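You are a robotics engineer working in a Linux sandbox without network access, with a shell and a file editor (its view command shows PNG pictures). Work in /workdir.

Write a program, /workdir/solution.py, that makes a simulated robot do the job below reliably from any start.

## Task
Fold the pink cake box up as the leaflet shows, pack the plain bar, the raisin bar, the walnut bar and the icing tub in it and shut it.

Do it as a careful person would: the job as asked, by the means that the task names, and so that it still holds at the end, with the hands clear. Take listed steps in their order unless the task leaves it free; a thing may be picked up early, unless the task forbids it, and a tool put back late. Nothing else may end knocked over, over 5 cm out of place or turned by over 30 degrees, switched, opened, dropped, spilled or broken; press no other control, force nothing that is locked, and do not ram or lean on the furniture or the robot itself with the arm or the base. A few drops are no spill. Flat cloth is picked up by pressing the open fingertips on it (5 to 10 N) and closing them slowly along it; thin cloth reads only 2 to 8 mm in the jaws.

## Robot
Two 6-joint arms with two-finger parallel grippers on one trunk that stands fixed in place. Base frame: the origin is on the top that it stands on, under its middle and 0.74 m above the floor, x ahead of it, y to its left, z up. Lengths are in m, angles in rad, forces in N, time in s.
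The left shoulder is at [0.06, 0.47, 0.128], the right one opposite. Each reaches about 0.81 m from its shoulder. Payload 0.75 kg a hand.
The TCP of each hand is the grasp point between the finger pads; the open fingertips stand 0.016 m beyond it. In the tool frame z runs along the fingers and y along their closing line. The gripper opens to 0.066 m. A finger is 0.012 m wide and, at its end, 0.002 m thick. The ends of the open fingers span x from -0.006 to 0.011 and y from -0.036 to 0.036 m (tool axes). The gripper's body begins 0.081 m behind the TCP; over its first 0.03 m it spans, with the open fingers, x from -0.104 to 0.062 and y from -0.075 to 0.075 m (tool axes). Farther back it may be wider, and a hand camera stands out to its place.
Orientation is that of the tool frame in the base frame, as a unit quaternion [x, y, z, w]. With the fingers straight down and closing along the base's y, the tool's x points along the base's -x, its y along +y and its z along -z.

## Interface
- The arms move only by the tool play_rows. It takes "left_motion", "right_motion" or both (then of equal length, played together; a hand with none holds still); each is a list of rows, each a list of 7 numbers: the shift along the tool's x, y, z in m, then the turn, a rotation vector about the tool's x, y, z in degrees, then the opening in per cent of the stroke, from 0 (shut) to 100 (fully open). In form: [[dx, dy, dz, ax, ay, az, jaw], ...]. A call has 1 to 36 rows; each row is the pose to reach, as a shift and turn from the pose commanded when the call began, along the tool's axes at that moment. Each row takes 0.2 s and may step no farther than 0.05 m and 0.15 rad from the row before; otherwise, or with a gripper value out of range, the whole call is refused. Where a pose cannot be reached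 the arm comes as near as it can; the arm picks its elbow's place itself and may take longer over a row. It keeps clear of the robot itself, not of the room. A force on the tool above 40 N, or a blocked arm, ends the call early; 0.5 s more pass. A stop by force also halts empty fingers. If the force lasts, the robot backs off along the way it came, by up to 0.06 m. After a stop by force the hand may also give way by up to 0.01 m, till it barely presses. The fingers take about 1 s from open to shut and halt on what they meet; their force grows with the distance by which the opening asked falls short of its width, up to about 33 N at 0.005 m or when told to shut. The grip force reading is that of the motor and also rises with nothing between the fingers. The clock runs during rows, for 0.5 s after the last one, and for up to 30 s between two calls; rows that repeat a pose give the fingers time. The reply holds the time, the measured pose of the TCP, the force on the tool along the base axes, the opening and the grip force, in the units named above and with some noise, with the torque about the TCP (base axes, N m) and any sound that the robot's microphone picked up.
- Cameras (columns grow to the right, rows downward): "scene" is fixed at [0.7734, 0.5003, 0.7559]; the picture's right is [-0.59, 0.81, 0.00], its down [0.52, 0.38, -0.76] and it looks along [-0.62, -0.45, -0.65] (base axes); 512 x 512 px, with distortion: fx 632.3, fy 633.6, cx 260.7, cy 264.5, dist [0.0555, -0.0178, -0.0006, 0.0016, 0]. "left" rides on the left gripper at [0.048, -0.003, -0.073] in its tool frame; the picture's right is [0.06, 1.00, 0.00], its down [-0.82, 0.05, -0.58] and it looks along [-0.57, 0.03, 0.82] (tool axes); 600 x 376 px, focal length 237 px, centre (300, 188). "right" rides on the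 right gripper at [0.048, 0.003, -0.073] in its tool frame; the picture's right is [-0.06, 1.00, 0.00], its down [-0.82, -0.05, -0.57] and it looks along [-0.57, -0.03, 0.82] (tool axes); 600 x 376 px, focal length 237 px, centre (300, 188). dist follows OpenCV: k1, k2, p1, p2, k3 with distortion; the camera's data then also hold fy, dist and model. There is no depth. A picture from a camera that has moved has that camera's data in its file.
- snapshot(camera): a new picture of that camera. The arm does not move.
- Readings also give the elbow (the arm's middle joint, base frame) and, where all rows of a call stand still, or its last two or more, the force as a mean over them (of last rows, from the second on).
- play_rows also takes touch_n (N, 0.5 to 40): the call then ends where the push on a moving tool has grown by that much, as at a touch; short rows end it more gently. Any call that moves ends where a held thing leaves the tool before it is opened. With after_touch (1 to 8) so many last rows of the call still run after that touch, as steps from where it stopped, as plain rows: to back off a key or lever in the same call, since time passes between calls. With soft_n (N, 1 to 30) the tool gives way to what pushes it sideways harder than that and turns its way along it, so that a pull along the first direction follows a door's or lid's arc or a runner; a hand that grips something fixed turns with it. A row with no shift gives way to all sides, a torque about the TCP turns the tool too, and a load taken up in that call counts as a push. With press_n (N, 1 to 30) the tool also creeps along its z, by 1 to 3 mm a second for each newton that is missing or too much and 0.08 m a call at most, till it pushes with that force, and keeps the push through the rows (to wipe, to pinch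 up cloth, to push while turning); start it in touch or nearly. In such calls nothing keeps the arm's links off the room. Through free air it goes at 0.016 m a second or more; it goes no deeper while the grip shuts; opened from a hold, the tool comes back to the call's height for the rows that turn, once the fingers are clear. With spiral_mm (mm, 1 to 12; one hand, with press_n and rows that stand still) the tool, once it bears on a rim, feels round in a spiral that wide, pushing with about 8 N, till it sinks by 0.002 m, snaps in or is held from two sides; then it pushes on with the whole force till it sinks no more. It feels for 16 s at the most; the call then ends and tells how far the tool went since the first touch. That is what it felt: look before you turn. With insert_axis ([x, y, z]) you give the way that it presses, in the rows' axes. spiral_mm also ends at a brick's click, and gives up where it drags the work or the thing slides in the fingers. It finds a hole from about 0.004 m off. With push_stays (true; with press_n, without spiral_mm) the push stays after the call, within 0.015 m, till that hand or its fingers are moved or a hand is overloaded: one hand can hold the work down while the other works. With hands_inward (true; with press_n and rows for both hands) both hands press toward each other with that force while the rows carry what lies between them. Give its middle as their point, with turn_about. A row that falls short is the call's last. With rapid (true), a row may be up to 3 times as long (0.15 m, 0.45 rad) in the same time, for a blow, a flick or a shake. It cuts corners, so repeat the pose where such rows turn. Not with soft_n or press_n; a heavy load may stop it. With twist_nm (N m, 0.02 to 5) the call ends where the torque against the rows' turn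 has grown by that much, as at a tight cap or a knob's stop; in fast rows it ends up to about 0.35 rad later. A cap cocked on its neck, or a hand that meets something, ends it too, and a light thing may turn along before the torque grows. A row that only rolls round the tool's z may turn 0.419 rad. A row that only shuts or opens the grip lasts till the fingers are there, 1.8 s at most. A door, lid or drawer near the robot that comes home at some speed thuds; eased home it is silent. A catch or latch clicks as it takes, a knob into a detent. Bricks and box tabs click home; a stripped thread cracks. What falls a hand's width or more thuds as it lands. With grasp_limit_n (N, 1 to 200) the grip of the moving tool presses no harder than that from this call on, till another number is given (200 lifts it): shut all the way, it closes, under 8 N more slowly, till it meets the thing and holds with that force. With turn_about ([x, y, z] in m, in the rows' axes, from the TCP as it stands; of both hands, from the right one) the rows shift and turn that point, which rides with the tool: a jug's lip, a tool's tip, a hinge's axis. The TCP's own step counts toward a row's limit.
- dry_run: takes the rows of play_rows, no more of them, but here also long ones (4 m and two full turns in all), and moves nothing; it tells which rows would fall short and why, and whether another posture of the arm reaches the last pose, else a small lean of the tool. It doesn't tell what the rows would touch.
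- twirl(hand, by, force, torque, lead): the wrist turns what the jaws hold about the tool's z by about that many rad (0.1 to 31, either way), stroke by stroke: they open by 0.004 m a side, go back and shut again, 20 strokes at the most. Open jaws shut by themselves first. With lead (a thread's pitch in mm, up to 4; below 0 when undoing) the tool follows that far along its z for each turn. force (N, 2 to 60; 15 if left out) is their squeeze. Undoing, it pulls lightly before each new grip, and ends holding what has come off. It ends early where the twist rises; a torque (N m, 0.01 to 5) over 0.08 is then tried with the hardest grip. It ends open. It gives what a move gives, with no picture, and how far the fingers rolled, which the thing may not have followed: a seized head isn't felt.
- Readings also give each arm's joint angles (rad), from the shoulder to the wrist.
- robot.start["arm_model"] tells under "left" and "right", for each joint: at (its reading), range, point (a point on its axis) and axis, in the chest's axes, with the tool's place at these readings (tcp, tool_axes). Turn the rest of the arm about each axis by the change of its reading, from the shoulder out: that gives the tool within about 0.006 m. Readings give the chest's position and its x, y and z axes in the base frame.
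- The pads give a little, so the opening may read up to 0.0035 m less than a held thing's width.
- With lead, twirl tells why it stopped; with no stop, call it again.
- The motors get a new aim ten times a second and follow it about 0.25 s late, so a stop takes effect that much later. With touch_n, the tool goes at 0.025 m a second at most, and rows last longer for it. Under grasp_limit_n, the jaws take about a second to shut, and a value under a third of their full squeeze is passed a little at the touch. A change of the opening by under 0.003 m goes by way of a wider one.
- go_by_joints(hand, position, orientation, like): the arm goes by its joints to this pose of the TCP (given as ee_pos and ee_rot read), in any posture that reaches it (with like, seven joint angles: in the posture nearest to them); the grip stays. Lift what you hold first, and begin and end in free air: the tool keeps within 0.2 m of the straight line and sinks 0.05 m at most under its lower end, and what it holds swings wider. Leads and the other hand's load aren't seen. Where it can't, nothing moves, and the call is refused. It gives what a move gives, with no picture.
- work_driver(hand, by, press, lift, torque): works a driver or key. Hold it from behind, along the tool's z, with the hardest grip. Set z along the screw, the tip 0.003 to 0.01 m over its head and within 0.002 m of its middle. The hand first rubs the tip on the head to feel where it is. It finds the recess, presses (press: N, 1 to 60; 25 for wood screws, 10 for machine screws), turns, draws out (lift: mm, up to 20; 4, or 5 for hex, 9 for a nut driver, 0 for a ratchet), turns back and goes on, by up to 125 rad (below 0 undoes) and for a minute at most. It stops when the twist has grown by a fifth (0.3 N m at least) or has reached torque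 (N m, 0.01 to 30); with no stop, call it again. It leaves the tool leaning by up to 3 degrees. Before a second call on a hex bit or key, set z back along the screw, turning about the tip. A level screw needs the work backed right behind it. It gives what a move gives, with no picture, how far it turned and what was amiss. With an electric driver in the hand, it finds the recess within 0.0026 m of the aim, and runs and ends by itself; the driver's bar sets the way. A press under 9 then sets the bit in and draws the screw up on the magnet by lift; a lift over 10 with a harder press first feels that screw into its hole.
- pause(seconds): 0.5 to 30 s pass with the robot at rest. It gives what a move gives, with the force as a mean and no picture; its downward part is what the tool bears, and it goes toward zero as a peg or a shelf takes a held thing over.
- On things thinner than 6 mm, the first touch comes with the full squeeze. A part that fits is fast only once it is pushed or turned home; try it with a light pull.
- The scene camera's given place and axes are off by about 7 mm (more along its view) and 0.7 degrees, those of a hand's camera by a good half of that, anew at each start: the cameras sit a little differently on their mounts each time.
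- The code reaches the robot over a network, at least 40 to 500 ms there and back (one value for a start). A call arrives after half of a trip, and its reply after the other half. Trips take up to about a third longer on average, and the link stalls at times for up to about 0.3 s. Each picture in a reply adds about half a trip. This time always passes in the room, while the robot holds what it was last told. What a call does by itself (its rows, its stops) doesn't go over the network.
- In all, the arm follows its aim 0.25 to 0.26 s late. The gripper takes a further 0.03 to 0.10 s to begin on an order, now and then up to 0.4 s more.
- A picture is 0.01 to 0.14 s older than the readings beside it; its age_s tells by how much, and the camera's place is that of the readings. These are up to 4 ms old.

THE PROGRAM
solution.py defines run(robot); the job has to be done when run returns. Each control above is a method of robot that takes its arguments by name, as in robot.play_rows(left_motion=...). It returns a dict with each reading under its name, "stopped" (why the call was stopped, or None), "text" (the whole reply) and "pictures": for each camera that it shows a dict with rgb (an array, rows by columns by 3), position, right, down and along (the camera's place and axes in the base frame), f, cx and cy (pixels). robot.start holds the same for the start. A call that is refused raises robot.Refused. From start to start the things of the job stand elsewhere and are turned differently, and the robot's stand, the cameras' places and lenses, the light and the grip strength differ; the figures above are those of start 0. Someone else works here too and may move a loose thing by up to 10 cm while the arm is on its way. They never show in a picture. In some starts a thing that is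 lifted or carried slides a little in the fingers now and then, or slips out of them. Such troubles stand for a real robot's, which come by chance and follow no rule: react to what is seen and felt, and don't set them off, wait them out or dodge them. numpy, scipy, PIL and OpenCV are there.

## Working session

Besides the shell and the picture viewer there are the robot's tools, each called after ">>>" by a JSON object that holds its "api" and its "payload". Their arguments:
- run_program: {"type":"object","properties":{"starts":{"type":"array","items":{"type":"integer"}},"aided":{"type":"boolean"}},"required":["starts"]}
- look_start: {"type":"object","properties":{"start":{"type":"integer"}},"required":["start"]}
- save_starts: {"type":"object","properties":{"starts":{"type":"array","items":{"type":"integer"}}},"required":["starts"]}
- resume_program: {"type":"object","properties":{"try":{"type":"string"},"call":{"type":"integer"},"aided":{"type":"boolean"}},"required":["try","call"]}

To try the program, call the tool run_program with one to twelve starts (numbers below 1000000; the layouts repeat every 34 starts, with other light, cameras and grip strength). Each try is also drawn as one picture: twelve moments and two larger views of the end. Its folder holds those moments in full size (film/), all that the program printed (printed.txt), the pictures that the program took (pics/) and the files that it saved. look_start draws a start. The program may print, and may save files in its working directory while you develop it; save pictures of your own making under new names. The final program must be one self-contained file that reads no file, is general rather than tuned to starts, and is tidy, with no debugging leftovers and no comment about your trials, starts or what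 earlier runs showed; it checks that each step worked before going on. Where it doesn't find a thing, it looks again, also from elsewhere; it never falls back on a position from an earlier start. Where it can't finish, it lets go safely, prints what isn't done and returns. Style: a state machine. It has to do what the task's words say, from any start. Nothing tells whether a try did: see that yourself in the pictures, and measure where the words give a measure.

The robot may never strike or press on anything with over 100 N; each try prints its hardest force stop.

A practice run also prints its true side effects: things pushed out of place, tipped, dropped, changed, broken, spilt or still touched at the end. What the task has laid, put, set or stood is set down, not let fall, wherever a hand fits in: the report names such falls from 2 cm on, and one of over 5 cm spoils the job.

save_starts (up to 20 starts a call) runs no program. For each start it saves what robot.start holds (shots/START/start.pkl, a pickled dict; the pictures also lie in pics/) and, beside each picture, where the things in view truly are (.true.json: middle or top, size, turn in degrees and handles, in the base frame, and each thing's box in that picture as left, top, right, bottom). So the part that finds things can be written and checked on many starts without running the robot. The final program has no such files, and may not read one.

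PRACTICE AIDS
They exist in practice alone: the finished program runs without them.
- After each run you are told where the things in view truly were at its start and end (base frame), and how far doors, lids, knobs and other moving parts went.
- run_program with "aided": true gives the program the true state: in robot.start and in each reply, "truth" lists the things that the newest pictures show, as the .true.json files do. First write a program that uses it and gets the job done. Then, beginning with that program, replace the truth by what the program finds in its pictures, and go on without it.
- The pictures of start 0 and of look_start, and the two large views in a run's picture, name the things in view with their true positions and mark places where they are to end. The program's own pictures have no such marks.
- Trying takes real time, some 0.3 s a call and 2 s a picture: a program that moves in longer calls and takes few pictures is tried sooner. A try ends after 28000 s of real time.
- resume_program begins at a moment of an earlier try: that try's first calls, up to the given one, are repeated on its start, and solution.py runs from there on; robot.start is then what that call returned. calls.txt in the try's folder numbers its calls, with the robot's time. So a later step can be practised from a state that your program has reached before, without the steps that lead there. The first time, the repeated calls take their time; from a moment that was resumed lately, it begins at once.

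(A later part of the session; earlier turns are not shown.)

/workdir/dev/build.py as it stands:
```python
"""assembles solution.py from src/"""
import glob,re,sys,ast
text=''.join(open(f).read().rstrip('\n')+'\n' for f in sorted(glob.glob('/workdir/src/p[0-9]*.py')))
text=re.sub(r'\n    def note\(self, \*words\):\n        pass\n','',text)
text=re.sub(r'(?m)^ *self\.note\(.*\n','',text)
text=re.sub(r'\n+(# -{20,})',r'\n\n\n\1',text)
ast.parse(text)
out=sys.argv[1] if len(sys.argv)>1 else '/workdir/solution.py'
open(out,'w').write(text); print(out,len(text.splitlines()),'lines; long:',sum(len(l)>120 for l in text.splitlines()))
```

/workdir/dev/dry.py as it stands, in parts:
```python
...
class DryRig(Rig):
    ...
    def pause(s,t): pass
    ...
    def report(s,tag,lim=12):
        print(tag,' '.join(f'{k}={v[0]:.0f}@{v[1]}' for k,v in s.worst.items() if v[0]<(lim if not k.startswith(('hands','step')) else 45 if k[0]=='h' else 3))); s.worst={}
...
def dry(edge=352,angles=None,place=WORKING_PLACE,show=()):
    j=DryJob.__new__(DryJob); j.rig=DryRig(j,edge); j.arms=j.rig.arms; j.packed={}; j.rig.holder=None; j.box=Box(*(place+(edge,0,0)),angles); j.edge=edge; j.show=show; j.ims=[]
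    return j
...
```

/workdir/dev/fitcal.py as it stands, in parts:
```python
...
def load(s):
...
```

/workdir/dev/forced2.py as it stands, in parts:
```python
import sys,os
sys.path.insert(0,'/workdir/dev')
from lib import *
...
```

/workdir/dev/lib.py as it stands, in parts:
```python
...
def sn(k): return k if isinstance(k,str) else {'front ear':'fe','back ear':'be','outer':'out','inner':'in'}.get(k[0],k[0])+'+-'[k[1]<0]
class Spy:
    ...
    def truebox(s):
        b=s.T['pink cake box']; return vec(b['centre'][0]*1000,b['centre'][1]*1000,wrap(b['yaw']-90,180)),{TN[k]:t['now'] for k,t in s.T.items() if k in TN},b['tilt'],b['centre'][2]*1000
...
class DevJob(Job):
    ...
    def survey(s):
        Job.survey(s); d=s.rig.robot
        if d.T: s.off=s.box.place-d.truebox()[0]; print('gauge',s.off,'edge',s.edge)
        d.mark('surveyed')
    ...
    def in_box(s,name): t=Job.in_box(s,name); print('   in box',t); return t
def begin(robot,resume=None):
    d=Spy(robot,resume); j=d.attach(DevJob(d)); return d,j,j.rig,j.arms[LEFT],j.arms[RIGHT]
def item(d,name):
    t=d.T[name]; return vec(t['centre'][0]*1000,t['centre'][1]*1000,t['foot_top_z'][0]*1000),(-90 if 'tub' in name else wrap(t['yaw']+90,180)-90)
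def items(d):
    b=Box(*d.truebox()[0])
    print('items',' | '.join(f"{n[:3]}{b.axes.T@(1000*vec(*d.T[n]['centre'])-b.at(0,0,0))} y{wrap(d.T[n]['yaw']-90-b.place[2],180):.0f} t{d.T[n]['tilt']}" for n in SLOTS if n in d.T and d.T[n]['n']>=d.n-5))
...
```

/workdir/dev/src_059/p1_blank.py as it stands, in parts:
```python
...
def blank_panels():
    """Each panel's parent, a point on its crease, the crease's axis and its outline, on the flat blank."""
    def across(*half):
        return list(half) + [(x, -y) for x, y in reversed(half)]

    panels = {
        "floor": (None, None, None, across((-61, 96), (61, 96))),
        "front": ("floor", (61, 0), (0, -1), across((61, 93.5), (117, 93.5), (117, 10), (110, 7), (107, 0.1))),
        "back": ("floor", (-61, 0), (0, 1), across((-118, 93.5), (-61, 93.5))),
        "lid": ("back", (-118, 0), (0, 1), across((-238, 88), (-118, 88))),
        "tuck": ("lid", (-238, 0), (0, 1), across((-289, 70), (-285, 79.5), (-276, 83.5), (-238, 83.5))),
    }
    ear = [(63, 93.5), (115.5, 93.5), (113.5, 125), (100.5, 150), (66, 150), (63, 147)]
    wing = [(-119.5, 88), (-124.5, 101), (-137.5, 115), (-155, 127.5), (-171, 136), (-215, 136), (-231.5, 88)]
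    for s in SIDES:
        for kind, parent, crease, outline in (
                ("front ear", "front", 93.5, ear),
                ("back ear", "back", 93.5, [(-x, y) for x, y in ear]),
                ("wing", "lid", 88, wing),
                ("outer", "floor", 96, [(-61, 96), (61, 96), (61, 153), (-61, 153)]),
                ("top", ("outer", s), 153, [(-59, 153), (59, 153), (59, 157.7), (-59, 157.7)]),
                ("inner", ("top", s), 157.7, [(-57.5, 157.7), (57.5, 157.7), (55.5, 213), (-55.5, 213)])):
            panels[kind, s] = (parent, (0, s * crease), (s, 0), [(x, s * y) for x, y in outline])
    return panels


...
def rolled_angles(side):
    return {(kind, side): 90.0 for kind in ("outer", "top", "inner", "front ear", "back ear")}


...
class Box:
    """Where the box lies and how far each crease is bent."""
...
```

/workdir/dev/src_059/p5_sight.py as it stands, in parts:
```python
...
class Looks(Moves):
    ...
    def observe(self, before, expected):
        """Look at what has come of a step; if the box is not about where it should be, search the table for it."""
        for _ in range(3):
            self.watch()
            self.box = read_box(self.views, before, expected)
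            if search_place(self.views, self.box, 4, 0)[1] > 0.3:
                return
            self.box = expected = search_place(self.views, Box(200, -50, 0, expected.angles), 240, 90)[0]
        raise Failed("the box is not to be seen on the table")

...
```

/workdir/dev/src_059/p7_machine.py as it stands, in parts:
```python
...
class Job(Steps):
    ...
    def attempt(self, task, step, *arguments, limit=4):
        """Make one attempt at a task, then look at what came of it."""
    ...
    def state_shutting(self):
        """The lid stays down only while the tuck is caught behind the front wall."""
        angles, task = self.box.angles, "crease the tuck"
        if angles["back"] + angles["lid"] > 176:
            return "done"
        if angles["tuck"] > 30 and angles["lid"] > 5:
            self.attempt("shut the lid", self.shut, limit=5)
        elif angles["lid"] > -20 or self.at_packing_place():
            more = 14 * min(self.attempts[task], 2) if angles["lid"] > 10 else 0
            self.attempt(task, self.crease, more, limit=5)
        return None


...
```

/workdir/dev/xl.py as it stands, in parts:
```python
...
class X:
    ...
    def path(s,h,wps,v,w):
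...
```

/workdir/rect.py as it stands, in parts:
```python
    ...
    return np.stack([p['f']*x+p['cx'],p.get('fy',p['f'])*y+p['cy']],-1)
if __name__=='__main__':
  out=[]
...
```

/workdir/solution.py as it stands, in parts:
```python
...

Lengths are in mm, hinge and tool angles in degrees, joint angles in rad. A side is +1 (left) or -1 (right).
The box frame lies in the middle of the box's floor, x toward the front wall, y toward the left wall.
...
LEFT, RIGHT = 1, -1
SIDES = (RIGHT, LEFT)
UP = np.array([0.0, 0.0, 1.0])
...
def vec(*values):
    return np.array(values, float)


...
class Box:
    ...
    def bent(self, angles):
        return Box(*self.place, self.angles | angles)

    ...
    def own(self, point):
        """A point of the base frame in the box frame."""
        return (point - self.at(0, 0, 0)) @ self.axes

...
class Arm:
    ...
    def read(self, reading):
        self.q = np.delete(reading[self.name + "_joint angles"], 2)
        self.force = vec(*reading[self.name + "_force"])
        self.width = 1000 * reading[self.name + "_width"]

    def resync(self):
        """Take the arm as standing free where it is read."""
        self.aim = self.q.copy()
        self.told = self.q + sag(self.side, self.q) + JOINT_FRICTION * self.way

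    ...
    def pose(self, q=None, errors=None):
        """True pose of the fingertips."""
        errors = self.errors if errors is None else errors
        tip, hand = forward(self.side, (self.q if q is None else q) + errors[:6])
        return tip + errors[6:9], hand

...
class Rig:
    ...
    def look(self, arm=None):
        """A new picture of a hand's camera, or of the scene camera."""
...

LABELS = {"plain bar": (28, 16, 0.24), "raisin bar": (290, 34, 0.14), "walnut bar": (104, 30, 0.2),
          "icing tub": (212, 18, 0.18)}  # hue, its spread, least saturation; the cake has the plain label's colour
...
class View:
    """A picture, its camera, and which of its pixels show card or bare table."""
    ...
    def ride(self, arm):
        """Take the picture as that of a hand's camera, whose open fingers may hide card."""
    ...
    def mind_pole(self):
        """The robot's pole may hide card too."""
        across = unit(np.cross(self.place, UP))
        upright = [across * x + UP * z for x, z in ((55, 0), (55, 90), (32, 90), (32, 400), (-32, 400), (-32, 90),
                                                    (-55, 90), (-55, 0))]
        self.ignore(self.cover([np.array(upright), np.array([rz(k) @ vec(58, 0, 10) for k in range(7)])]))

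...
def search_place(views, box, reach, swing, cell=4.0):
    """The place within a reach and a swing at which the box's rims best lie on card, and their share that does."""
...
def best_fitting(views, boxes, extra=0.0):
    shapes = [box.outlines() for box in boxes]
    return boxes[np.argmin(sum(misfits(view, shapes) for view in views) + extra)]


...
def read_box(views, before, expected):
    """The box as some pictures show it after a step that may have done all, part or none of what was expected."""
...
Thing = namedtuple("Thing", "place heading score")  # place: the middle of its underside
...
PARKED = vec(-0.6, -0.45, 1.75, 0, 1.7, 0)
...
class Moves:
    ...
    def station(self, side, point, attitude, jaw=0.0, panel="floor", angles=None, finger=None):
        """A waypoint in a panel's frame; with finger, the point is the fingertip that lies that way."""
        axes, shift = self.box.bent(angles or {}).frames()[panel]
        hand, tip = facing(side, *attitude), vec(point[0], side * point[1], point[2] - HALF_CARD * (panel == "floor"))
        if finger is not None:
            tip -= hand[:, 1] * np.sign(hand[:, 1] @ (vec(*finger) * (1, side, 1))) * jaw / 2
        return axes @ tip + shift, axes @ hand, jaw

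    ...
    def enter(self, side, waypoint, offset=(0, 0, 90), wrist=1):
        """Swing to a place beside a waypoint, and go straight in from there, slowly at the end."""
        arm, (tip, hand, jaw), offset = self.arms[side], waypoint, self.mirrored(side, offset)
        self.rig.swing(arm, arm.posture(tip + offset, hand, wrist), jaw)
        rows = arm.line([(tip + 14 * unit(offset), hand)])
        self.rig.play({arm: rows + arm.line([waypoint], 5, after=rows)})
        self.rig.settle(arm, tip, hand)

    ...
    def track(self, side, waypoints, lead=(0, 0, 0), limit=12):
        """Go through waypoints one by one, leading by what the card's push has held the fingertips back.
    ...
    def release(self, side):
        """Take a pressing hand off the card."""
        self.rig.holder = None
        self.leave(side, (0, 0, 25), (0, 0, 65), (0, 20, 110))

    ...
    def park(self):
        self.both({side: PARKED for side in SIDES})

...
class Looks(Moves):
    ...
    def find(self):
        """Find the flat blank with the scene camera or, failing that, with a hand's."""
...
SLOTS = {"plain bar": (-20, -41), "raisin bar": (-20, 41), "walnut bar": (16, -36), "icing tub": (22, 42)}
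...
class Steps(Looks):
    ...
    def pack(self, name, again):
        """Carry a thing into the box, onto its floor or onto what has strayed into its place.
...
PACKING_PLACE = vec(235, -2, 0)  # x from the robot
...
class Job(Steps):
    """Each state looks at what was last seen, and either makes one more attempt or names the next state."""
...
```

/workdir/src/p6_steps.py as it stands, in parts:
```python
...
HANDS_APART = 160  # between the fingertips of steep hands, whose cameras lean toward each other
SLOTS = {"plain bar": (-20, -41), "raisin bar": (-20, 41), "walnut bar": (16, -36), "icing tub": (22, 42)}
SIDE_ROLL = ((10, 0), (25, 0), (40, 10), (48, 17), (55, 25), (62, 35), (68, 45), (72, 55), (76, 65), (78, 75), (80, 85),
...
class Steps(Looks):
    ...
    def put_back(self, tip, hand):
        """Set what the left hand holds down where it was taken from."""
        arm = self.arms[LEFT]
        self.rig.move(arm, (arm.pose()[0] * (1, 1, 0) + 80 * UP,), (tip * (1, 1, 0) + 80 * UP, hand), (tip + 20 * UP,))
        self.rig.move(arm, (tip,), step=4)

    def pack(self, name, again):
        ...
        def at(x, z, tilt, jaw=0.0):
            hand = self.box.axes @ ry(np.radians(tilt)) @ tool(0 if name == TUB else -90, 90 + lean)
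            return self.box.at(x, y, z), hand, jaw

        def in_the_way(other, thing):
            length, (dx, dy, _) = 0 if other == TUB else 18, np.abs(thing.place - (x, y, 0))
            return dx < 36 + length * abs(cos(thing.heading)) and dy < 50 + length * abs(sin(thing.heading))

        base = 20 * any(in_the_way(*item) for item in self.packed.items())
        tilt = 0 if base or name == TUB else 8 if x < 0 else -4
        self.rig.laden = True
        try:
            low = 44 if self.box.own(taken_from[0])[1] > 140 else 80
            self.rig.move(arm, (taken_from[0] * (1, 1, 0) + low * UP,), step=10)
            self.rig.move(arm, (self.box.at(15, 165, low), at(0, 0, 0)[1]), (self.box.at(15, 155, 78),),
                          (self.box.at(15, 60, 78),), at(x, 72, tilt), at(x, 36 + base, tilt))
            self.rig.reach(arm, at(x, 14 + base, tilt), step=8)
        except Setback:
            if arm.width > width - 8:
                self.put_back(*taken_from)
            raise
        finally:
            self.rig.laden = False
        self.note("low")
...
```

```bash
cd /workdir; cp -r src dev/src_063
cat > dev/replay.py <<'E'
"""rebuilds a job's knowledge from the pictures of an unaided run"""
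import sys; sys.path.insert(0,'/workdir/dev')
from lib import *
from PIL import Image
def pic(run,name):
    p=json.load(open(f'/workdir/runs/{run}/pics/{name}.json')); p['rgb']=np.array(Image.open(f'/workdir/runs/{run}/pics/{name}.png').convert('RGB')); return p
def names(run): return sorted(os.path.basename(f)[:-4] for f in glob.glob(f'/workdir/runs/{run}/pics/*.png') if not os.path.basename(f).startswith('000'))
class Null:
    class Refused(Exception): pass
    start={f'{n}_{k}':v for n in('left','right') for k,v in(('joint angles',list(np.insert(PARKED,2,0))),('force',[0,0,0]),('width',.066))}
def view_of(job,run,name):
    v=View(pic(run,name))
    if 'scene' in name:
        if job.rig.scene_pose: v.place,v.axes=job.rig.scene_pose
    else: v.ride(job.arms[LEFT if 'left' in name else RIGHT])
    v.mind_pole(); return v
def surveyed(run):
    job=Job(Null()); f=f'/workdir/runs/{run}/cal.pkl'
    if not os.path.exists(f):
        todo=names(run)
        def swing(arm,goal,jaw=None): arm.q=goal; arm.resync()
        job.rig.swing=swing; job.park=lambda:[swing(a,PARKED) for a in job.arms.values()]
        job.rig.look=lambda arm=None:view_of(job,run,todo.pop(0))
        job.find(); job.survey()
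        pickle.dump(({s:a.errors for s,a in job.arms.items()},job.rig.scene_pose,job.edge,job.box.place),open(f,'wb'))
    job=Job(Null()); E,job.rig.scene_pose,job.edge,place=pickle.load(open(f,'rb')); job.box=Box(*place)
    for s in E: job.arms[s].errors=E[s]
    return job
def triples(run):
    N=names(run); return [N[k:k+3] for k in range(len(N)-2) if [n[4:] for n in N[k:k+3]]==['right','left','scene']]
TRAY={'front':88,'back':86,'lid':-31,'tuck':0,**{(k,s):a for s in SIDES for k,a in(('front ear',89),('back ear',89),('wing',92))},**rolled_angles(LEFT),**rolled_angles(RIGHT)}
def write_state(run,call,job,**more):
    pickle.dump(dict(T={},arms={s:dict(errors=a.errors) for s,a in job.arms.items()},box=(job.box.place,job.box.angles),scene=job.rig.scene_pose,
        packed={k:tuple(t) for k,t in job.packed.items()},job=dict(edge=job.edge,clicks=Counter({LEFT:2,RIGHT:2}),**more)),open(f'/workdir/runs/{run}/state{call}.pkl','wb'))
if __name__=='__main__':
    run,first,call,state=sys.argv[1:5]; job=surveyed(run); T=[t for t in triples(run) if t[0].startswith(first)][0]
    job.views=[view_of(job,run,n) for n in T]; b=Box(*PACKING_PLACE,TRAY); job.box=read_box(job.views,b,b)
    job.packed={n:t for n in SLOTS for t in [job.in_box(n)] if t}
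    print(job.edge,job.box.place,{sn(k):round(a) for k,a in job.box.angles.items()},job.packed,search_place(job.views,job.box,4,0)[1])
    write_state(run,int(call),job,state=state)
E
export OMP_NUM_THREADS=1; sed -n '450,455p' runs/063_start1198/calls.txt; sed -n '455,462p' runs/063_start1199/calls.txt
(python dev/replay.py 063_start1198 496 454 packing & python dev/replay.py 063_start1199 504 461 packing; wait); cat src/p1_blank.py | sed -n '55,102p'
```

```text
450 961.2 s play_rows
451 961.3 s snapshot
452 961.5 s snapshot
453 967.2 s play_rows
454 967.3 s snapshot
455 972.9 s play_rows
455 1030.7 s play_rows
456 1032.2 s play_rows
457 1037.7 s play_rows
458 1037.9 s snapshot
459 1038.2 s snapshot
460 1044.0 s play_rows
461 1044.2 s snapshot
462 1049.6 s play_rows
358.5 [234.3  -4.    0.3] {'front': 91, 'back': 86, 'lid': -31, 'tuck': 0, 'fe-': 90, 'be-': 90, 'wing-': 93, 'out-': 90, 'top-': 90, 'in-': 90, 'fe+': 90, 'be+': 90, 'wing+': 94, 'out+': 90, 'top+': 90, 'in+': 90} {'plain bar': Thing(place=array([-39.2, -39.8,   2. ]), heading=np.float64(-90.34459598814983), score=0.8525248765945435), 'raisin bar': Thing(place=array([-38.8,  41.2,   2. ]), heading=np.float64(-90.34459598814983), score=0.729598879814148)} 0.7106717
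304.5 [228.   -1.8   0.6] {'front': 90, 'back': 86, 'lid': -32, 'tuck': 1, 'fe-': 90, 'be-': 90, 'wing-': 93, 'out-': 90, 'top-': 90, 'in-': 90, 'fe+': 90, 'be+': 90, 'wing+': 93, 'out+': 90, 'top+': 90, 'in+': 90} {'plain bar': Thing(place=array([-38.4, -38.6,   2. ]), heading=np.float64(-89.08343621609549), score=0.8762338757514954), 'raisin bar': Thing(place=array([-38.6,  41.4,   2. ]), heading=np.float64(-90.58343621609549), score=0.7889409065246582)} 0.70024395
        points += [a + (b - a) * (k + 0.5) / count for k in range(count)]
        ways += [unit(b - a)] * count
    points = np.array(points)
    return points, np.array(ways), points + 4 * unit(corners.mean(0) - points)


RIMS = {name: rim_samples(panel[3]) for name, panel in PANELS.items()}


class Box:
    """Where the box lies and how far each crease is bent."""

    def __init__(self, x, y, yaw, angles=None):
        self.place = vec(x, y, yaw)
        self.angles = {name: 0.0 for name in HINGES} | (angles or {})

    def bent(self, angles):
        return Box(*self.place, self.angles | angles)

    def rolled(self, side):
        """A side wall that is not rolled in springs half way back."""
        return self.angles["outer", side] > 72

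    @property
    def axes(self):
        return rz(np.radians(self.place[2]))

    def at(self, *point):
        return self.axes @ vec(*point) + vec(*self.place[:2], 0)

    def own(self, point):
        """A point of the base frame in the box frame."""
        return (point - self.at(0, 0, 0)) @ self.axes

    def frames(self):
        """For each panel, the turn and shift that take its place on the flat blank into the base frame."""
        frames = {"floor": (self.axes, self.at(0, 0, HALF_CARD))}
        for name in HINGES:
            parent, crease, axis, _ = PANELS[name]
            axes, shift = frames[parent]
            bend, crease = turn(vec(*axis, 0) * np.radians(self.angles[name])), vec(*crease, 0)
            frames[name] = (axes @ bend, shift + axes @ (crease - bend @ crease))
        return frames

    def outlines(self):
        return {name: np.array([(x, y, 0.0) for x, y in PANELS[name][3]]) @ axes.T + shift
                for name, (axes, shift) in self.frames().items()}
```

```bash
cd /workdir; cat > dev/diag.py <<'E'
import sys,os
sys.path.insert(0,'/workdir/dev')
from lib import *
def run(robot):
    d,j,rig,L,R=begin(robot,('063_start1198',454))
    def tell(tag):
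        rig.look(); rig.look(L); t=d.T['walnut bar']; tip,hand=L.pose()
        print(d.n,tag,'tip',tip,'w%.1f'%L.width,'bar-tip',1000*vec(*t['centre'])-tip,'tilt',t['tilt'],t['foot_top_z'],'box',d.truebox()[0],'F',L.force)
    move=rig.move
    def stepwise(arm,*w,**kw):
        if not rig.laden: return move(arm,*w,**kw)
        for x in w: move(arm,x,**kw); tell('way')
    rig.move=stepwise
    j.note=lambda tag,*m:tell(tag)
    try: j.pack('walnut bar',0)
    except Exception as e: print(repr(e))
E
cp dev/diag.py solution.py
cat > dev/t_far.py <<'E'
from replay import *
for run,first in(('063_start1198','520'),('063_start1198','530'),('063_start1199','528'),('063_start1199','537'),('063_start1199','546')):
    job=surveyed(run); T=[t for t in triples(run) if t[0].startswith(first)][0]
    def show(tag,b,V): print(run[-4:],first,tag,b.place,{sn(k):round(a) for k,a in b.angles.items() if abs(a-TRAY[k])>6},'share %.2f'%search_place(V,b,4,0)[1],flush=True)
    V=[view_of(job,run,n) for n in T]; b=Box(*PACKING_PLACE,TRAY); t=time.time(); r=read_box(V,b,b); show('read %.0fs'%(time.time()-t),r,V)
    V=[view_of(job,run,n) for n in T]; t=time.time(); w=search_place(V,Box(200,-50,0,TRAY),240,90)[0]; show('wide %.0fs'%(time.time()-t),w,V)
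    r=read_box(V,w,w); show('reread',r,V)
E
cd dev; export OMP_NUM_THREADS=1; nohup python t_far.py > /tmp/far.txt 2>&1 &
```

```text
(no output)
```

>>> {"api": "resume_program", "payload": {"try": "063_start1198", "call": 454, "aided": true}}

```text
start 1198: the program ran to its end; ended at 996 s after 39 calls; force stops 1, the hardest at 40 N; side effects: none; picture: runs/064_start1198/film.png
truly, at the start (base frame, m): pink cake box middle [0.171, -0.114, 0.001], turned 82.0 degrees; plain bar middle [0.224, 0.305, 0.02], turned 109.0 degrees; pink cake box inside top [0.167, -0.114, 0.002], turned 82.0 degrees; raisin bar middle [0.151, 0.297, 0.02], turned 101.0 degrees; walnut bar middle [0.085, 0.266, 0.02], turned 110.0 degrees; icing tub middle [0.017, 0.252, 0.021], turned 106.0 degrees; small cutting board middle [0.121, 0.281, 0.005], turned 106.0 degrees; pink cake box left front ear middle [0.241, -0.246, 0.001], turned to -0.0 degrees (shut 90.0, open 0.0); pink cake box left inner wall middle [0.144, -0.298, 0.001], turned to 0.0 degrees (shut 90.0, open 0.0); pink cake box left wall top middle [0.149, -0.268, 0.001], turned to 0.0 degrees (shut 90.0, open 0.0); pink cake box left outer wall middle [0.153, -0.237, 0.001], turned to 0.0 degrees (shut 90.0, open 0.0); pink cake box right inner wall middle [0.197, 0.07, 0.001], turned to 0.0 degrees (shut 90.0, open 0.0); pink cake box front wall middle [0.259, -0.127, 0.001], turned to 0.0 degrees (shut 90.0, open 0.0); pink cake box right wall top middle [0.193, 0.039, 0.001], turned to 0.0 degrees (shut 90.0, open 0.0)
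truly, at the end (base frame, m): pink cake box middle [0.271, -0.108, 0.001], turned 85.0 degrees; plain bar middle [0.236, 0.227, 0.02], turned 100.0 degrees; pink cake box inside top [0.267, -0.107, 0.002], turned 85.0 degrees; walnut bar middle [0.24, -0.041, 0.012], turned 92.0 degrees; icing tub middle [0.017, 0.252, 0.021], turned 106.0 degrees; pink cake box right inner wall middle [0.287, 0.077, 0.002], turned to 0.2 degrees (shut 90.0, open 0.0); pink cake box right wall top middle [0.285, 0.047, 0.001], turned to 0.9 degrees (shut 90.0, open 0.0); pink cake box right back ear middle [0.207, 0.019, 0.024], turned to -2.9 degrees (shut 90.0, open 0.0); pink cake box right lid wing middle [0.134, 0.013, 0.066], turned to -0.6 degrees (shut 90.0, open 0.0); pink cake box right outer wall middle [0.282, 0.016, 0.001], turned to 0.1 degrees (shut 90.0, open 0.0); pink cake box right front ear middle [0.313, -0.015, 0.028], turned to 83.8 degrees (shut 90.0, open 0.0); small cutting board middle [0.121, 0.281, 0.005], turned 106.0 degrees; pink cake box back wall middle [0.198, -0.101, 0.027], turned to 62.9 degrees (shut 90.0, open 0.0); pink cake box lid middle [0.127, -0.095, 0.066], turned to -49.7 degrees (shut 90.0, open 0.0); pink cake box front wall middle [0.332, -0.113, 0.029], turned to 90.3 degrees (shut 90.0, open 0.0); pink cake box tuck flap middle [0.044, -0.088, 0.085], turned to -0.0 degrees (shut 90.0, open 0.0)
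truly, parts that move: pink cake box left front ear turns from 90 (shut) to 0 (open) degrees: -0 at the start, -28.9 to 153.7 on the way, 74.2 at the end; pink cake box left inner wall turns from 90 (shut) to 0 (open) degrees: 0 at the start, -0.1 to 0 on the way, -0.1 at the end; pink cake box left wall top turns from 90 (shut) to 0 (open) degrees: 0 at the start, 0 to 1 on the way, 0.5 at the end; pink cake box left outer wall turns from 90 (shut) to 0 (open) degrees: 0 at the start, -0.1 to 0.2 on the way, 0 at the end; pink cake box right inner wall turns from 90 (shut) to 0 (open) degrees: 0 at the start, 0 to 0.6 on the way, 0.2 at the end; pink cake box front wall turns from 90 (shut) to 0 (open) degrees: 0 at the start, -0.9 to 150.4 on the way, 90.3 at the end; pink cake box right wall top turns from 90 (shut) to 0 (open) degrees: 0 at the start, -0.5 to 1.2 on the way, 0.9 at the end; pink cake box left back ear turns from 90 (shut) to 0 (open) degrees: 0 at the start, -53.6 to 153.1 on the way, 72 at the end
   [456] seek [ 88.5 269.   10. ] h-72 s0.78 ('err', array([3.5, 3. , 0. ]))
   [458] spot [ 88.5 268.   10. ] h-70 s0.78 ('err', array([3.5, 2. , 0. ]))
   [460] spot [ 88.5 269.   10. ] h-70 s0.77 ('err', array([3.5, 3. , 0. ]))
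464 gripped tip [ 86.1 269.7  11.8] w39.2 bar-tip [-4.1 -4.7  8.2] tilt 0 [0.01, 0.03] box [ 279. -113.   -8.] F [-0.2  0.3  2.5]
467 way tip [ 86.1 268.6  46.9] w39.2 bar-tip [-3.1 -4.6  9.1] tilt 1 [0.045, 0.066] box [ 279. -113.   -8.] F [ 0.6  0.4 -3. ]
470 way tip [240.7 162.5  41.7] w39.2 bar-tip [-3.7 -3.5  7.3] tilt 1 [0.038, 0.059] box [ 279. -113.   -8.] F [-1.6  2.4 -1.6]
473 way tip [242.2 153.3  79. ] w39.2 bar-tip [-4.2 -5.3  8. ] tilt 1 [0.077, 0.097] box [ 279. -113.   -8.] F [-0.7  0.6 -2.1]
476 way tip [240.7  59.9  77.4] w39.2 bar-tip [-1.7 -4.9  7.6] tilt 1 [0.075, 0.096] box [ 279. -113.   -8.] F [-2.1  4.5 -1.4]
479 way tip [244.2 -38.4  72.4] w39.2 bar-tip [-2.2 -4.6  7.6] tilt 4 [0.069, 0.092] box [ 279. -113.   -8.] F [-2.9  6.7 -1.2]
482 way tip [244.9 -39.1  37.1] w39.2 bar-tip [-2.9 -4.9  6.9] tilt 5 [0.032, 0.056] box [ 279. -113.   -8.] F [ 0.1 -0.6  1.3]
485 way tip [244.  -37.2  14.8] w39.2 bar-tip [-2.  -3.8  7.2] tilt 4 [0.01, 0.033] box [ 274. -110.   -6.] F [ 1.2 -1.2  1.3]
487 low tip [244.  -37.2  14.8] w39.2 bar-tip [-2.  -3.8  7.2] tilt 4 [0.01, 0.033] box [ 274. -110.   -6.] F [ 1.2 -1.2  1.3]
491 open tip [244.3 -36.9   5.1] w46.9 bar-tip [-4.3 -4.1  6.9] tilt 1 [0.002, 0.023] box [ 272. -108.   -5.] F [-1.   3.5  0.7]
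```

```bash
cat /tmp/far.txt; ls /workdir/runs | tail -n 3
```

```text
1198 520 read 1s [147.9 -99.8  36.9] {'front': 72, 'back': 93, 'tuck': 7, 'fe-': 104, 'be-': 104, 'wing-': 102, 'out-': 17, 'top-': 60, 'in-': 55, 'fe+': 58, 'be+': 104, 'wing+': 104, 'out+': 65, 'top+': 24, 'in+': 19} share 0.37
1198 520 wide 0s [ 194. -172.  -22.] {} share 0.59
1198 520 reread [ 192.6 -171.4  -23.1] {} share 0.60
1198 530 read 1s [ 158.4 -128.4   41. ] {'front': 72, 'lid': -19, 'tuck': 48, 'wing-': 103, 'wing+': 110} share 0.54
1198 530 wide 1s [ 190. -168.  -24.] {} share 0.72
1198 530 reread [ 191.2 -170.4  -23.4] {} share 0.74
1199 528 read 1s [150.5 116.4  31.4] {'front': 58, 'lid': -24, 'fe+': 104, 'be+': 80, 'wing+': 44, 'out+': 79, 'top+': 46, 'in+': 41} share 0.58
1199 528 wide 1s [150. 136.  28.] {} share 0.67
1199 528 reread [154.8 129.3  27.5] {'front': 73, 'back': 76, 'lid': -22, 'wing-': 107, 'wing+': 56, 'out+': 82, 'top+': 45, 'in+': 40} share 0.57
1199 537 read 1s [186.5 114.8   2.1] {'lid': -41, 'wing+': 83} share 0.68
1199 537 wide 1s [182. 116.   2.] {} share 0.65
1199 537 reread [186.5 114.8   2.1] {'lid': -41, 'wing+': 83} share 0.68
1199 546 read 1s [187.7 110.    0.5] {'lid': -41} share 0.68
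1199 546 wide 0s [182. 112.   2.] {} share 0.65
1199 546 reread [187.7 110.    0.6] {'lid': -40} share 0.68
063_start1200
063_start1201
064_start1198
```

```bash
cd /workdir; cp dev/solution_063.py solution.py
grep -H "does not get\|left the tool" runs/05[1239]_*/printed.txt runs/06[013]_*/printed.txt | cut -c1-150
cat > dev/t_lid.py <<'E'
from replay import *
for run in sys.argv[1:]:
    job=surveyed(run); T=triples(run)
    V=[view_of(job,run,n) for n in T[-2]]; b=Box(*PACKING_PLACE,TRAY); b=read_box(V,b,b.bent({'lid':17,'tuck':46}))
    V=[view_of(job,run,n) for n in T[-1]]; r=read_box(V,b,b.bent({'lid':92,'tuck':88})); A=r.angles
    print(run[-4:],'before',b.place,'back %.1f lid %.1f tuck %.1f'%(b.angles['back'],b.angles['lid'],b.angles['tuck']),'after',r.place,'back %.1f lid %.1f sum %.1f front %.1f'%(A['back'],A['lid'],A['back']+A['lid'],A['front']),flush=True)
E
cd dev; export OMP_NUM_THREADS=1; (timeout 200 python t_lid.py 063_start119{9,0,1,2,3} & timeout 200 python t_lid.py 063_start119{4,5,6,7} 063_start120{0,1}; wait); sed -n 1,60p dry.py; cat t_dry6.py
```

```text
runs/051_start1107/printed.txt:Trying to pack the walnut bar: stopped in row 16 (left hand): the held thing left the tool; the commanded pose is now t
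runs/053_start1128/printed.txt:Trying to roll the left wall: the left hand does not get to its place
runs/053_start1129/printed.txt:Trying to pack the plain bar: stopped in row 12 (left hand): the held thing left the tool; the commanded pose is now th
runs/059_start1136/printed.txt:Trying to pack the raisin bar: stopped in row 11 (left hand): the held thing left the tool; the commanded pose is now t
runs/060_start1153/printed.txt:Trying to slide the tray to the things: the left hand does not get to its place
runs/060_start1155/printed.txt:Trying to slide the tray to the things: the left hand does not get to its place
runs/060_start1156/printed.txt:Trying to pack the raisin bar: stopped in row 8 (left hand): the held thing left the tool; the commanded pose is now th
runs/060_start1156/printed.txt:Trying to pack the walnut bar: stopped in row 8 (left hand): the held thing left the tool; the commanded pose is now th
runs/060_start1156/printed.txt:Trying to crease the tuck: the left hand does not get to its place
runs/061_start1159/printed.txt:Trying to fold the right ears: the left hand does not get to its place
runs/061_start1159/printed.txt:Trying to crease the tuck: the left hand does not get to its place
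runs/061_start1163/printed.txt:Trying to slide the tray to the things: the left hand does not get to its place
runs/061_start1167/printed.txt:Trying to fold the back wall: the left hand does not get to its place
runs/063_start1196/printed.txt:Trying to pack the raisin bar: stopped in row 10 (left hand): the held thing left the tool; the commanded pose is now t
runs/063_start1198/printed.txt:Trying to roll the right wall: the left hand does not get to its place
runs/063_start1199/printed.txt:Trying to pack the walnut bar: the left hand does not get to its place
runs/063_start1199/printed.txt:Trying to pack the walnut bar: stopped in row 15 (left hand): the held thing left the tool; the commanded pose is now t
1199 before [245.3   1.7  -0.3] back 90.7 lid 15.3 tuck 42.0 after [253.9   6.4  -5. ] back 91.7 lid 84.6 sum 176.3 front 89.2
1194 before [237.6  -5.4  -3.5] back 87.8 lid 13.5 tuck 45.7 after [240.1  -6.   -5.8] back 88.5 lid 95.8 sum 184.3 front 88.6
1190 before [243.4   7.8  -1.9] back 87.3 lid 10.8 tuck 47.4 after [246.5   6.1  -4.6] back 87.4 lid 91.0 sum 178.4 front 91.2
1195 before [246.5  -2.2  -2.2] back 85.9 lid 13.3 tuck 47.4 after [249.   -4.6  -5.1] back 87.5 lid 96.6 sum 184.0 front 92.2
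1191 before [243.3   3.   -1.1] back 86.2 lid 13.6 tuck 46.2 after [246.3   1.5  -4.6] back 87.2 lid 96.9 sum 184.1 front 91.1
1196 before [247.1  -0.3  -3.3] back 87.3 lid 16.0 tuck 43.7 after [252.9  -0.4  -6.2] back 86.7 lid 95.6 sum 182.3 front 91.6
1192 before [239.2   1.8  -3.1] back 86.2 lid 13.1 tuck 46.0 after [240.9  -1.2  -6.1] back 86.5 lid 96.2 sum 182.7 front 91.7
1197 before [247.7  -0.   -2.4] back 86.4 lid 16.8 tuck 43.4 after [249.7  -4.3  -4.9] back 87.5 lid 91.2 sum 178.7 front 92.6
1193 before [241.2   7.9  -1.1] back 86.4 lid 16.5 tuck 43.6 after [241.9   7.   -3.6] back 88.1 lid 93.6 sum 181.7 front 87.0
1200 before [236.    4.3  -2.8] back 86.7 lid 14.4 tuck 46.7 after [234.8   2.1  -4.9] back 87.3 lid 94.8 sum 182.1 front 91.4
1201 before [238.7  -3.9  -3.8] back 87.2 lid 16.5 tuck 45.4 after [241.3  -5.6  -5.6] back 87.5 lid 95.2 sum 182.7 front 89.8
"""kinematic dry runs with clearances"""
from lib import *
from scipy.spatial import cKDTree,ConvexHull
import model
def cloud(arm,q,jaw):
    ax,pl,tip,H=chain(arm.side,q); G={n:P@H.T+tip for n,P in model.gsurf(round(jaw/3)*3).items()}
    u=unit(pl[3]-pl[2]); F=np.column_stack([u,ax[4],np.cross(u,ax[4])]); G['fore']=FORE@F.T+pl[2]
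    return G
FORE=model.surf(model.boxp((0,315),(-28,28),(-22,22)),12)
FLAT={n:model.surf(np.vstack([P-UP+s*.9*UP for s in(1,-1)]),3) for n,P in Box(0,0,0).outlines().items()}
def pancloud(box):
    return {sn(n):FLAT[n]@a.T+t for n,(a,t) in box.frames().items()}
class DryRig(Rig):
    held=2
    def __init__(s,job,edge=365):
        st={}
        for n in('left','right'): st.update({n+'_joint angles':[.2,-.45,0,1.75,0,1.7,0],n+'_force':[0,0,0],n+'_width':.066})
        s.arms={k:Arm(k,st) for k in SIDES}; s.job=job; s.edge=edge; s.scene_pose=None; s.reply={'stopped':None}; s.worst={}; s.calls=0; s.panels=True; s.quiet=False
    def note(s,k,v):
        if v<s.worst.get(k,(1e9,))[0]: s.worst[k]=(v,s.calls)
    def play(s,rows,free=True,**o):
        s.calls+=1; n=max(map(len,rows.values()))
        pc={k:cKDTree(v) for k,v in pancloud(s.job.box).items()} if s.panels else {}
        low={sn(k):P[:,2].max()<3 for k,P in s.job.box.outlines().items()}
        for k in range(n):
            for a,own in rows.items():
                q,jaw=own[min(k,len(own)-1)]; t0,H0=forward(a.side,a.q); t1,H1=forward(a.side,q)
                s.note('step',50-np.linalg.norm(t1-t0)); s.note('dq',60-np.degrees(abs(q-a.q).max()))
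                a.q=a.aim=a.told=q; a.jaw=jaw; a.width=jaw or s.held
                m=np.minimum(q-JOINT_RANGE[:,0],JOINT_RANGE[:,1]-q); s.note(f'{a.name[0]}.q{m.argmin()}',np.degrees(m.min())); s.note(a.name[0]+'.sing',abs(np.degrees(q[4])))
            if k%2 and k<n-1: continue
            C={a:cloud(a,a.q,a.jaw) for a in s.arms.values()}; A,B=C.values(); t=cKDTree(np.vstack(list(B.values())))
            for nm,P in A.items(): s.note('hands.'+nm,t.query(P,distance_upper_bound=60)[0].min())
            for a in rows:
                for nm,P in C[a].items():
                    tag=a.name[0]+'.'+nm
                    if nm[0]!='f' or nm=='fore' : s.note(tag+'/table',np.where(P[:,0]>s.edge,np.hypot(P[:,0]-s.edge,np.maximum(P[:,2],0)),P[:,2]).min())
                    s.note(tag+'/pole',(np.hypot(P[:,0],P[:,1])-np.where(P[:,2]<100,50,20)).min())
                    if nm!='fore':
                        sh=vec(60,470*a.side,128); u=rz(-a.side*a.q[0])@ry(a.q[1])@UP; t_=np.clip((P-sh)@u,0,300)
                        s.note(a.name[0]+'.SELF',min(np.linalg.norm(P-sh-t_[:,None]*u,axis=1).min(),np.hypot(np.hypot(P[:,0]-60,P[:,1]-sh[1]),np.maximum(P[:,2]-128,0)).min())-110)
                    s.note(tag+'/items',np.hypot(np.maximum(150-P[:,1],0),np.maximum(P[:,2]-np.where(P[:,1]>185,31,10),0)).min())
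                    if nm[0]!='f' or nm=='fore' or free:
                        for pn,t in pc.items():
                            if (P.min(0)>t.maxes+20).any() or (P.max(0)<t.mins-20).any(): continue
                            if nm[0]=='f' and nm!='fore' and low[pn]: continue
                            s.note(tag+'/'+pn,t.query(P,distance_upper_bound=20)[0].min())
    def settle(s,*a,**k): pass
    def press(s,rows,force): return s.play(rows,False)
    def swing(s,arm,goal,jaw=None): s.play({arm:arm.sweep(goal,jaw)})
    def pin(s,arm,force): pass
    def pause(s,t): pass
    def look(s,arm=None): return None
    def report(s,tag,lim=12):
        print(tag,' '.join(f'{k}={v[0]:.0f}@{v[1]}' for k,v in s.worst.items() if v[0]<(lim if not k.startswith(('hands','step')) else 45 if k[0]=='h' else 3))); s.worst={}
    def draw(s,name,views=((0,25),(-90,10),(0,90)),sc=1.0):
        b=s.job.box; o=b.at(0,0,0); G=[{n:(P@chain(a.side,a.q)[3].T+chain(a.side,a.q)[2]-o)@b.axes for n,P in model.grip(a.jaw).items()} for a in s.arms.values()]
        A={n:(P-o)@b.axes for n,P in b.outlines().items()}
        im=np.hstack([model.draw(A,G,v,sc=sc,size=400,mid=(-20,0,70)) for v in views])
        if name: cv2.imwrite(f'/workdir/v/{name}.png',im)
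from dry import *
for name,att in(('flat',(0,68)),('up',(30,62))):
  for edge,place in((305,(-52,-100,25)),(365,(-30,-95,0)),(305,(-130,-40,-30))):
    out=[]
    for yr,yl in((22,142),(82,82),(142,22),(94,94),(106,106)):
        j=dry(edge,None,vec(*place)); C=[]
        for side,y in((RIGHT,yr),(LEFT,yl)):
            a=j.arms[side]; t,h,_=j.station(side,(-6,y,8),att); C.append(np.vstack(list(cloud(a,a.posture(t,h),0).values())))
        out.append(round(cKDTree(C[0]).query(C[1])[0].min()))
    print(name,edge,place,out)
```

```bash
cd /workdir; python - <<'E'
def sub(f,a,b):
    s=open(f).read(); assert s.count(a)==1,(f,a); open(f,'w').write(s.replace(a,b))
sub('src/p5_sight.py','''        """Look at what has come of a step; if the box is not about where it should be, search the table for it."""
        for _ in range(3):
            self.watch()
            self.box = read_box(self.views, before, expected)
            if search_place(self.views, self.box, 4, 0)[1] > 0.3:
                return
            self.box = expected = search_place(self.views, Box(200, -50, 0, expected.angles), 240, 90)[0]
''','''        """Look at what has come of a step.

        If the box is not about where the cameras were aimed, the table is searched for it and they are aimed anew.
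        """
        for slack in (60, 60, np.inf):
            self.watch()
            self.box = read_box(self.views, before, expected)
            off = np.linalg.norm((self.box.place - expected.place) * (1, 1, 3))
            if off < slack and search_place(self.views, self.box, 4, 0)[1] > 0.3:
                return
            elsewhere = search_place(self.views, Box(200, -50, 0, expected.angles), 240, 90)[0]
            self.box = expected = Box(*best_fitting(self.views, [self.box, elsewhere]).place, expected.angles)
''')
sub('src/p6_steps.py','''SLOTS = {''','''OVER_THE_WALL = 96  # height of the fingertips: a bar that has slid or tilted in them still clears the rim
SLOTS = {''')
sub('src/p6_steps.py','''        arm = self.arms[LEFT]
        self.rig.move(arm, (arm.pose()[0] * (1, 1, 0) + 80 * UP,), (tip * (1, 1, 0) + 80 * UP, hand), (tip + 20 * UP,))
''','''        arm, high = self.arms[LEFT], (OVER_THE_WALL + 8) * UP
        self.rig.move(arm, (arm.pose()[0] * (1, 1, 0) + high,), (tip * (1, 1, 0) + high, hand), (tip + 35 * UP,))
''')
sub('src/p6_steps.py','''            low = 44 if self.box.own(taken_from[0])[1] > 140 else 80
''','''            low = 52 if self.box.own(taken_from[0])[1] > 140 else OVER_THE_WALL
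''')
sub('src/p6_steps.py','''(self.box.at(15, 155, 78),),
                          (self.box.at(15, 60, 78),), at(x, 72, tilt)''','''(self.box.at(15, 158, OVER_THE_WALL),),
                          (self.box.at(15, 52, OVER_THE_WALL),), at(x, 72, tilt)''')
s=open('src/p6_steps.py').read().rstrip('\n')
open('src/p6_steps.py','w').write(s+'''

    def press_home(self):
        """Press the tucked lid's front edge down till it is level with the rim."""
        def on_lid(z):
            return self.station(RIGHT, (42, 25, z), (0, 80, 0))

        self.enter(RIGHT, on_lid(76), (0, 10, 50))
        self.track(RIGHT, [on_lid(z) for z in (69, 63, 58, 58)], limit=4)
        self.rig.pause(8)
        self.release(RIGHT)
''')
sub('src/p7_machine.py','''        if angles["back"] + angles["lid"] > 176:
            return "done"
        if angles["tuck"] > 30''','''        gape, presses = 180 - angles["back"] - angles["lid"], self.attempts["press the lid home"]
        if gape < 2 * presses:
            return "done"
        if gape < 7 and presses < 2:
            self.attempt("press the lid home", self.press_home)
        elif angles["tuck"] > 30''')
E
python dev/build.py; diff dev/solution_063.py solution.py; sed -n 60,90p dev/dry.py; cat dev/t_dry4.py | head -30
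cat > dev/t_far2.py <<'E'
from replay import *
for run,firsts in(('063_start1198',['520','530','539']),('063_start1199',['528','537','546']),('063_start1199',['504'])):
    job=surveyed(run); T=[t for t in triples(run) if t[0][:3] in firsts]; job.box=b=Box(*PACKING_PLACE,TRAY)
    def watch(): print('  aimed at',job.box.place); job.views=[view_of(job,run,n) for n in T.pop(0)]
    job.watch=watch; job.observe(b,b); print(run,job.box.place,{sn(k):round(a) for k,a in job.box.angles.items() if abs(a-TRAY[k])>6})
job=surveyed(run); b=Box(*PACKING_PLACE,TRAY)
for f in('528','537','546'):
    V=[view_of(job,run,n) for n in [t for t in triples(run) if t[0][:3]==f][0]]; b=read_box(V,b,b); print('old',f,b.place,{sn(k):round(a) for k,a in b.angles.items() if abs(a-TRAY[k])>6})
E
cd dev; OMP_NUM_THREADS=1 python t_far2.py
```

```text
/workdir/solution.py 1765 lines; long: 0
1130,1131c1130,1134
<         """Look at what has come of a step; if the box is not about where it should be, search the table for it."""
<         for _ in range(3):
---
>         """Look at what has come of a step.
> 
>         If the box is not about where the cameras were aimed, the table is searched for it and they are aimed anew.
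>         """
>         for slack in (60, 60, np.inf):
1134c1137,1138
<             if search_place(self.views, self.box, 4, 0)[1] > 0.3:
---
>             off = np.linalg.norm((self.box.place - expected.place) * (1, 1, 3))
>             if off < slack and search_place(self.views, self.box, 4, 0)[1] > 0.3:
1136c1140,1141
<             self.box = expected = search_place(self.views, Box(200, -50, 0, expected.angles), 240, 90)[0]
---
>             elsewhere = search_place(self.views, Box(200, -50, 0, expected.angles), 240, 90)[0]
>             self.box = expected = Box(*best_fitting(self.views, [self.box, elsewhere]).place, expected.angles)
1186a1192
> OVER_THE_WALL = 96  # height of the fingertips: a bar that has slid or tilted in them still clears the rim
1467,1468c1473,1474
<         arm = self.arms[LEFT]
<         self.rig.move(arm, (arm.pose()[0] * (1, 1, 0) + 80 * UP,), (tip * (1, 1, 0) + 80 * UP, hand), (tip + 20 * UP,))
---
>         arm, high = self.arms[LEFT], (OVER_THE_WALL + 8) * UP
>         self.rig.move(arm, (arm.pose()[0] * (1, 1, 0) + high,), (tip * (1, 1, 0) + high, hand), (tip + 35 * UP,))
1491c1497
<             low = 44 if self.box.own(taken_from[0])[1] > 140 else 80
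---
>             low = 52 if self.box.own(taken_from[0])[1] > 140 else OVER_THE_WALL
1493,1494c1499,1500
<             self.rig.move(arm, (self.box.at(15, 165, low), at(0, 0, 0)[1]), (self.box.at(15, 155, 78),),
<                           (self.box.at(15, 60, 78),), at(x, 72, tilt), at(x, 36 + base, tilt))
---
>             self.rig.move(arm, (self.box.at(15, 165, low), at(0, 0, 0)[1]), (self.box.at(15, 158, OVER_THE_WALL),),
>                           (self.box.at(15, 52, OVER_THE_WALL),), at(x, 72, tilt), at(x, 36 + base, tilt))
1569a1576,1585
>     def press_home(self):
>         """Press the tucked lid's front edge down till it is level with the rim."""
>         def on_lid(z):
>             return self.station(RIGHT, (42, 25, z), (0, 80, 0))
> 
>         self.enter(RIGHT, on_lid(76), (0, 10, 50))
>         self.track(RIGHT, [on_lid(z) for z in (69, 63, 58, 58)], limit=4)
>         self.rig.pause(8)
>         self.release(RIGHT)
> 
1735c1751,1752
<         if angles["back"] + angles["lid"] > 176:
---
>         gape, presses = 180 - angles["back"] - angles["lid"], self.attempts["press the lid home"]
>         if gape < 2 * presses:
1737c1754,1756
<         if angles["tuck"] > 30 and angles["lid"] > 5:
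---
>         if gape < 7 and presses < 2:
>             self.attempt("press the lid home", self.press_home)
>         elif angles["tuck"] > 30 and angles["lid"] > 5:
        if name: cv2.imwrite(f'/workdir/v/{name}.png',im)
        return im
class DrySpy:
    def __init__(s,j): s.j=j; s.n=0
    def tr(s,*a): pass
    def st(s,*a): pass
    def sync(s): pass
    def mark(s,tag=''): s.j.rig.report(tag)
class DryJob(Job):
    qs=False
    def glance(s): pass
    def seek(s,n): return s.thing
    def spot(s,n,t): return t,0
    def note(s,tag,A=None,*more):
        if isinstance(A,dict): s.box=s.box.bent(A)
        s.rig.report(tag+' '+' '.join(a.name[0]+str(np.degrees(a.q[3:]).round().astype(int).tolist()) for a in s.arms.values() if s.qs and a.pose()[0][2]<200))
        if tag in s.show: s.ims.append(s.rig.draw(None))
def dry(edge=352,angles=None,place=WORKING_PLACE,show=()):
    j=DryJob.__new__(DryJob); j.rig=DryRig(j,edge); j.arms=j.rig.arms; j.packed={}; j.rig.holder=None; j.box=Box(*(place+(edge,0,0)),angles); j.edge=edge; j.show=show; j.ims=[]
    return j
def save(j): cv2.imwrite('/workdir/v/a.png',np.vstack(j.ims))
from dry import *
class Halt(Exception): pass
def go(edge,A,place,f,a,tag):
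    j=dry(edge,A); j.box=Box(*place,A); j.park(); j.rig.holds_card=lambda a:True
    def note(t,B=None,*m):
        if isinstance(B,dict): j.box=j.box.bent(B)
        if t==tag: raise Halt
    j.note=note; j.rig.panels=False
    try: getattr(j,f)(*a)
    except Halt: pass
    j.rig.worst={}; j.retreat(); j.rig.report(f'{edge} {f} {tag} q4={j.arms[RIGHT].q[4]:.2f}')
tray={'back':86,'front':88,'lid':-31,('wing',1):92,('wing',-1):92}|rolled_angles(1)|rolled_angles(-1)
for e in(298,360):
    for tag in('under','held','gripped','overbent'): go(e,{},LIFTING_PLACE+(e,0,0),'back_wall',(1,),tag)
    go(e,{'back':75,'lid':-30},REGRIPPING_PLACE+(e,0,0),'back_wall',(1,),'gripped')
for tag in('gripped','half','rolled'): go(305,tray,PACKING_PLACE,'crease',(0,),tag)
  aimed at [235.  -2.   0.]
  aimed at [ 190. -168.  -24.]
063_start1198 [ 191.2 -170.4  -23.4] {}
  aimed at [235.  -2.   0.]
  aimed at [150.5 116.4  31.4]
  aimed at [186.5 114.7   2.1]
063_start1199 [187.7 110.    0.5] {'lid': -41}
  aimed at [235.  -2.   0.]
063_start1199 [234.3  -4.    0.3] {}
old 528 [150.5 116.4  31.4] {'front': 58, 'lid': -24, 'fe+': 104, 'be+': 80, 'wing+': 44, 'out+': 79, 'top+': 46, 'in+': 41}
old 537 [152.  108.   29.4] {'front': 48, 'lid': -39, 'wing-': 110, 'wing+': 41}
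old 546 [187.7 109.5   0.5] {'lid': -42}
```

```bash
cd /workdir; cat > dev/t_dry7.py <<'E'
from dry import *
tray={'back':86,'front':88,'lid':-31,('wing',1):92,('wing',-1):92,**{(k,s):89 for k in('front ear','back ear') for s in SIDES}}|rolled_angles(1)|rolled_angles(-1)
for place in((235,-2,0),(256,8,-7),(228,-10,3)):
    j=dry(305,tray); j.box=Box(*place,tray|{'lid':90,'tuck':88}); j.park(); j.rig.worst={}; j.press_home(); j.rig.report(f'press {place}')
for name,(x,y,h) in(('plain bar',(224,305,-71)),('raisin bar',(151,297,-79)),('walnut bar',(85,266,-70)),('icing tub',(17,252,-90)),('walnut bar',(250,130,-90))):
    j=dry(305,tray); j.box=Box(*PACKING_PLACE,tray); j.park(); j.thing=Thing(vec(x,y,10),h,1); j.rig.held=45 if 'tub' in name else 39
    j.note=lambda t,*m:j.rig.report(f'{name} {t}') if t=='low' else setattr(j.rig,'worst',{})
    j.pack(name,0)
E
cd dev; OMP_NUM_THREADS=1 timeout 100 python t_dry7.py; cd ..; python dev/build.py; cp solution.py dev/solution_065.py; python -c "import solution"; grep -n "import\|open(" solution.py
```

```text
press (235, -2, 0) r.f+/lid=1@8 r.f-/lid=1@8 r.f-/tuck=6@8
press (256, 8, -7) r.f+/lid=1@8 r.f-/lid=1@8 r.f-/tuck=6@8
press (228, -10, 3) r.f+/lid=1@8 r.f-/lid=1@8 r.f-/tuck=6@8
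plain bar low l.f+/items=0@6 l.f-/items=0@6
raisin bar low l.f+/items=0@6 l.f-/items=0@6
walnut bar low l.f+/items=0@6 l.f-/items=0@6
icing tub low l.f+/items=0@6 l.f-/items=0@6
walnut bar low 
/workdir/solution.py 1765 lines; long: 0
6:import re
7:from collections import Counter, namedtuple
8:from contextlib import contextmanager, suppress
10:import cv2
11:import numpy as np
12:from scipy import ndimage
13:from scipy.optimize import least_squares
14:from scipy.spatial.transform import Rotation
```

```bash
cd /workdir; cmp solution.py dev/solution_065.py && echo same
```

```text
same
```

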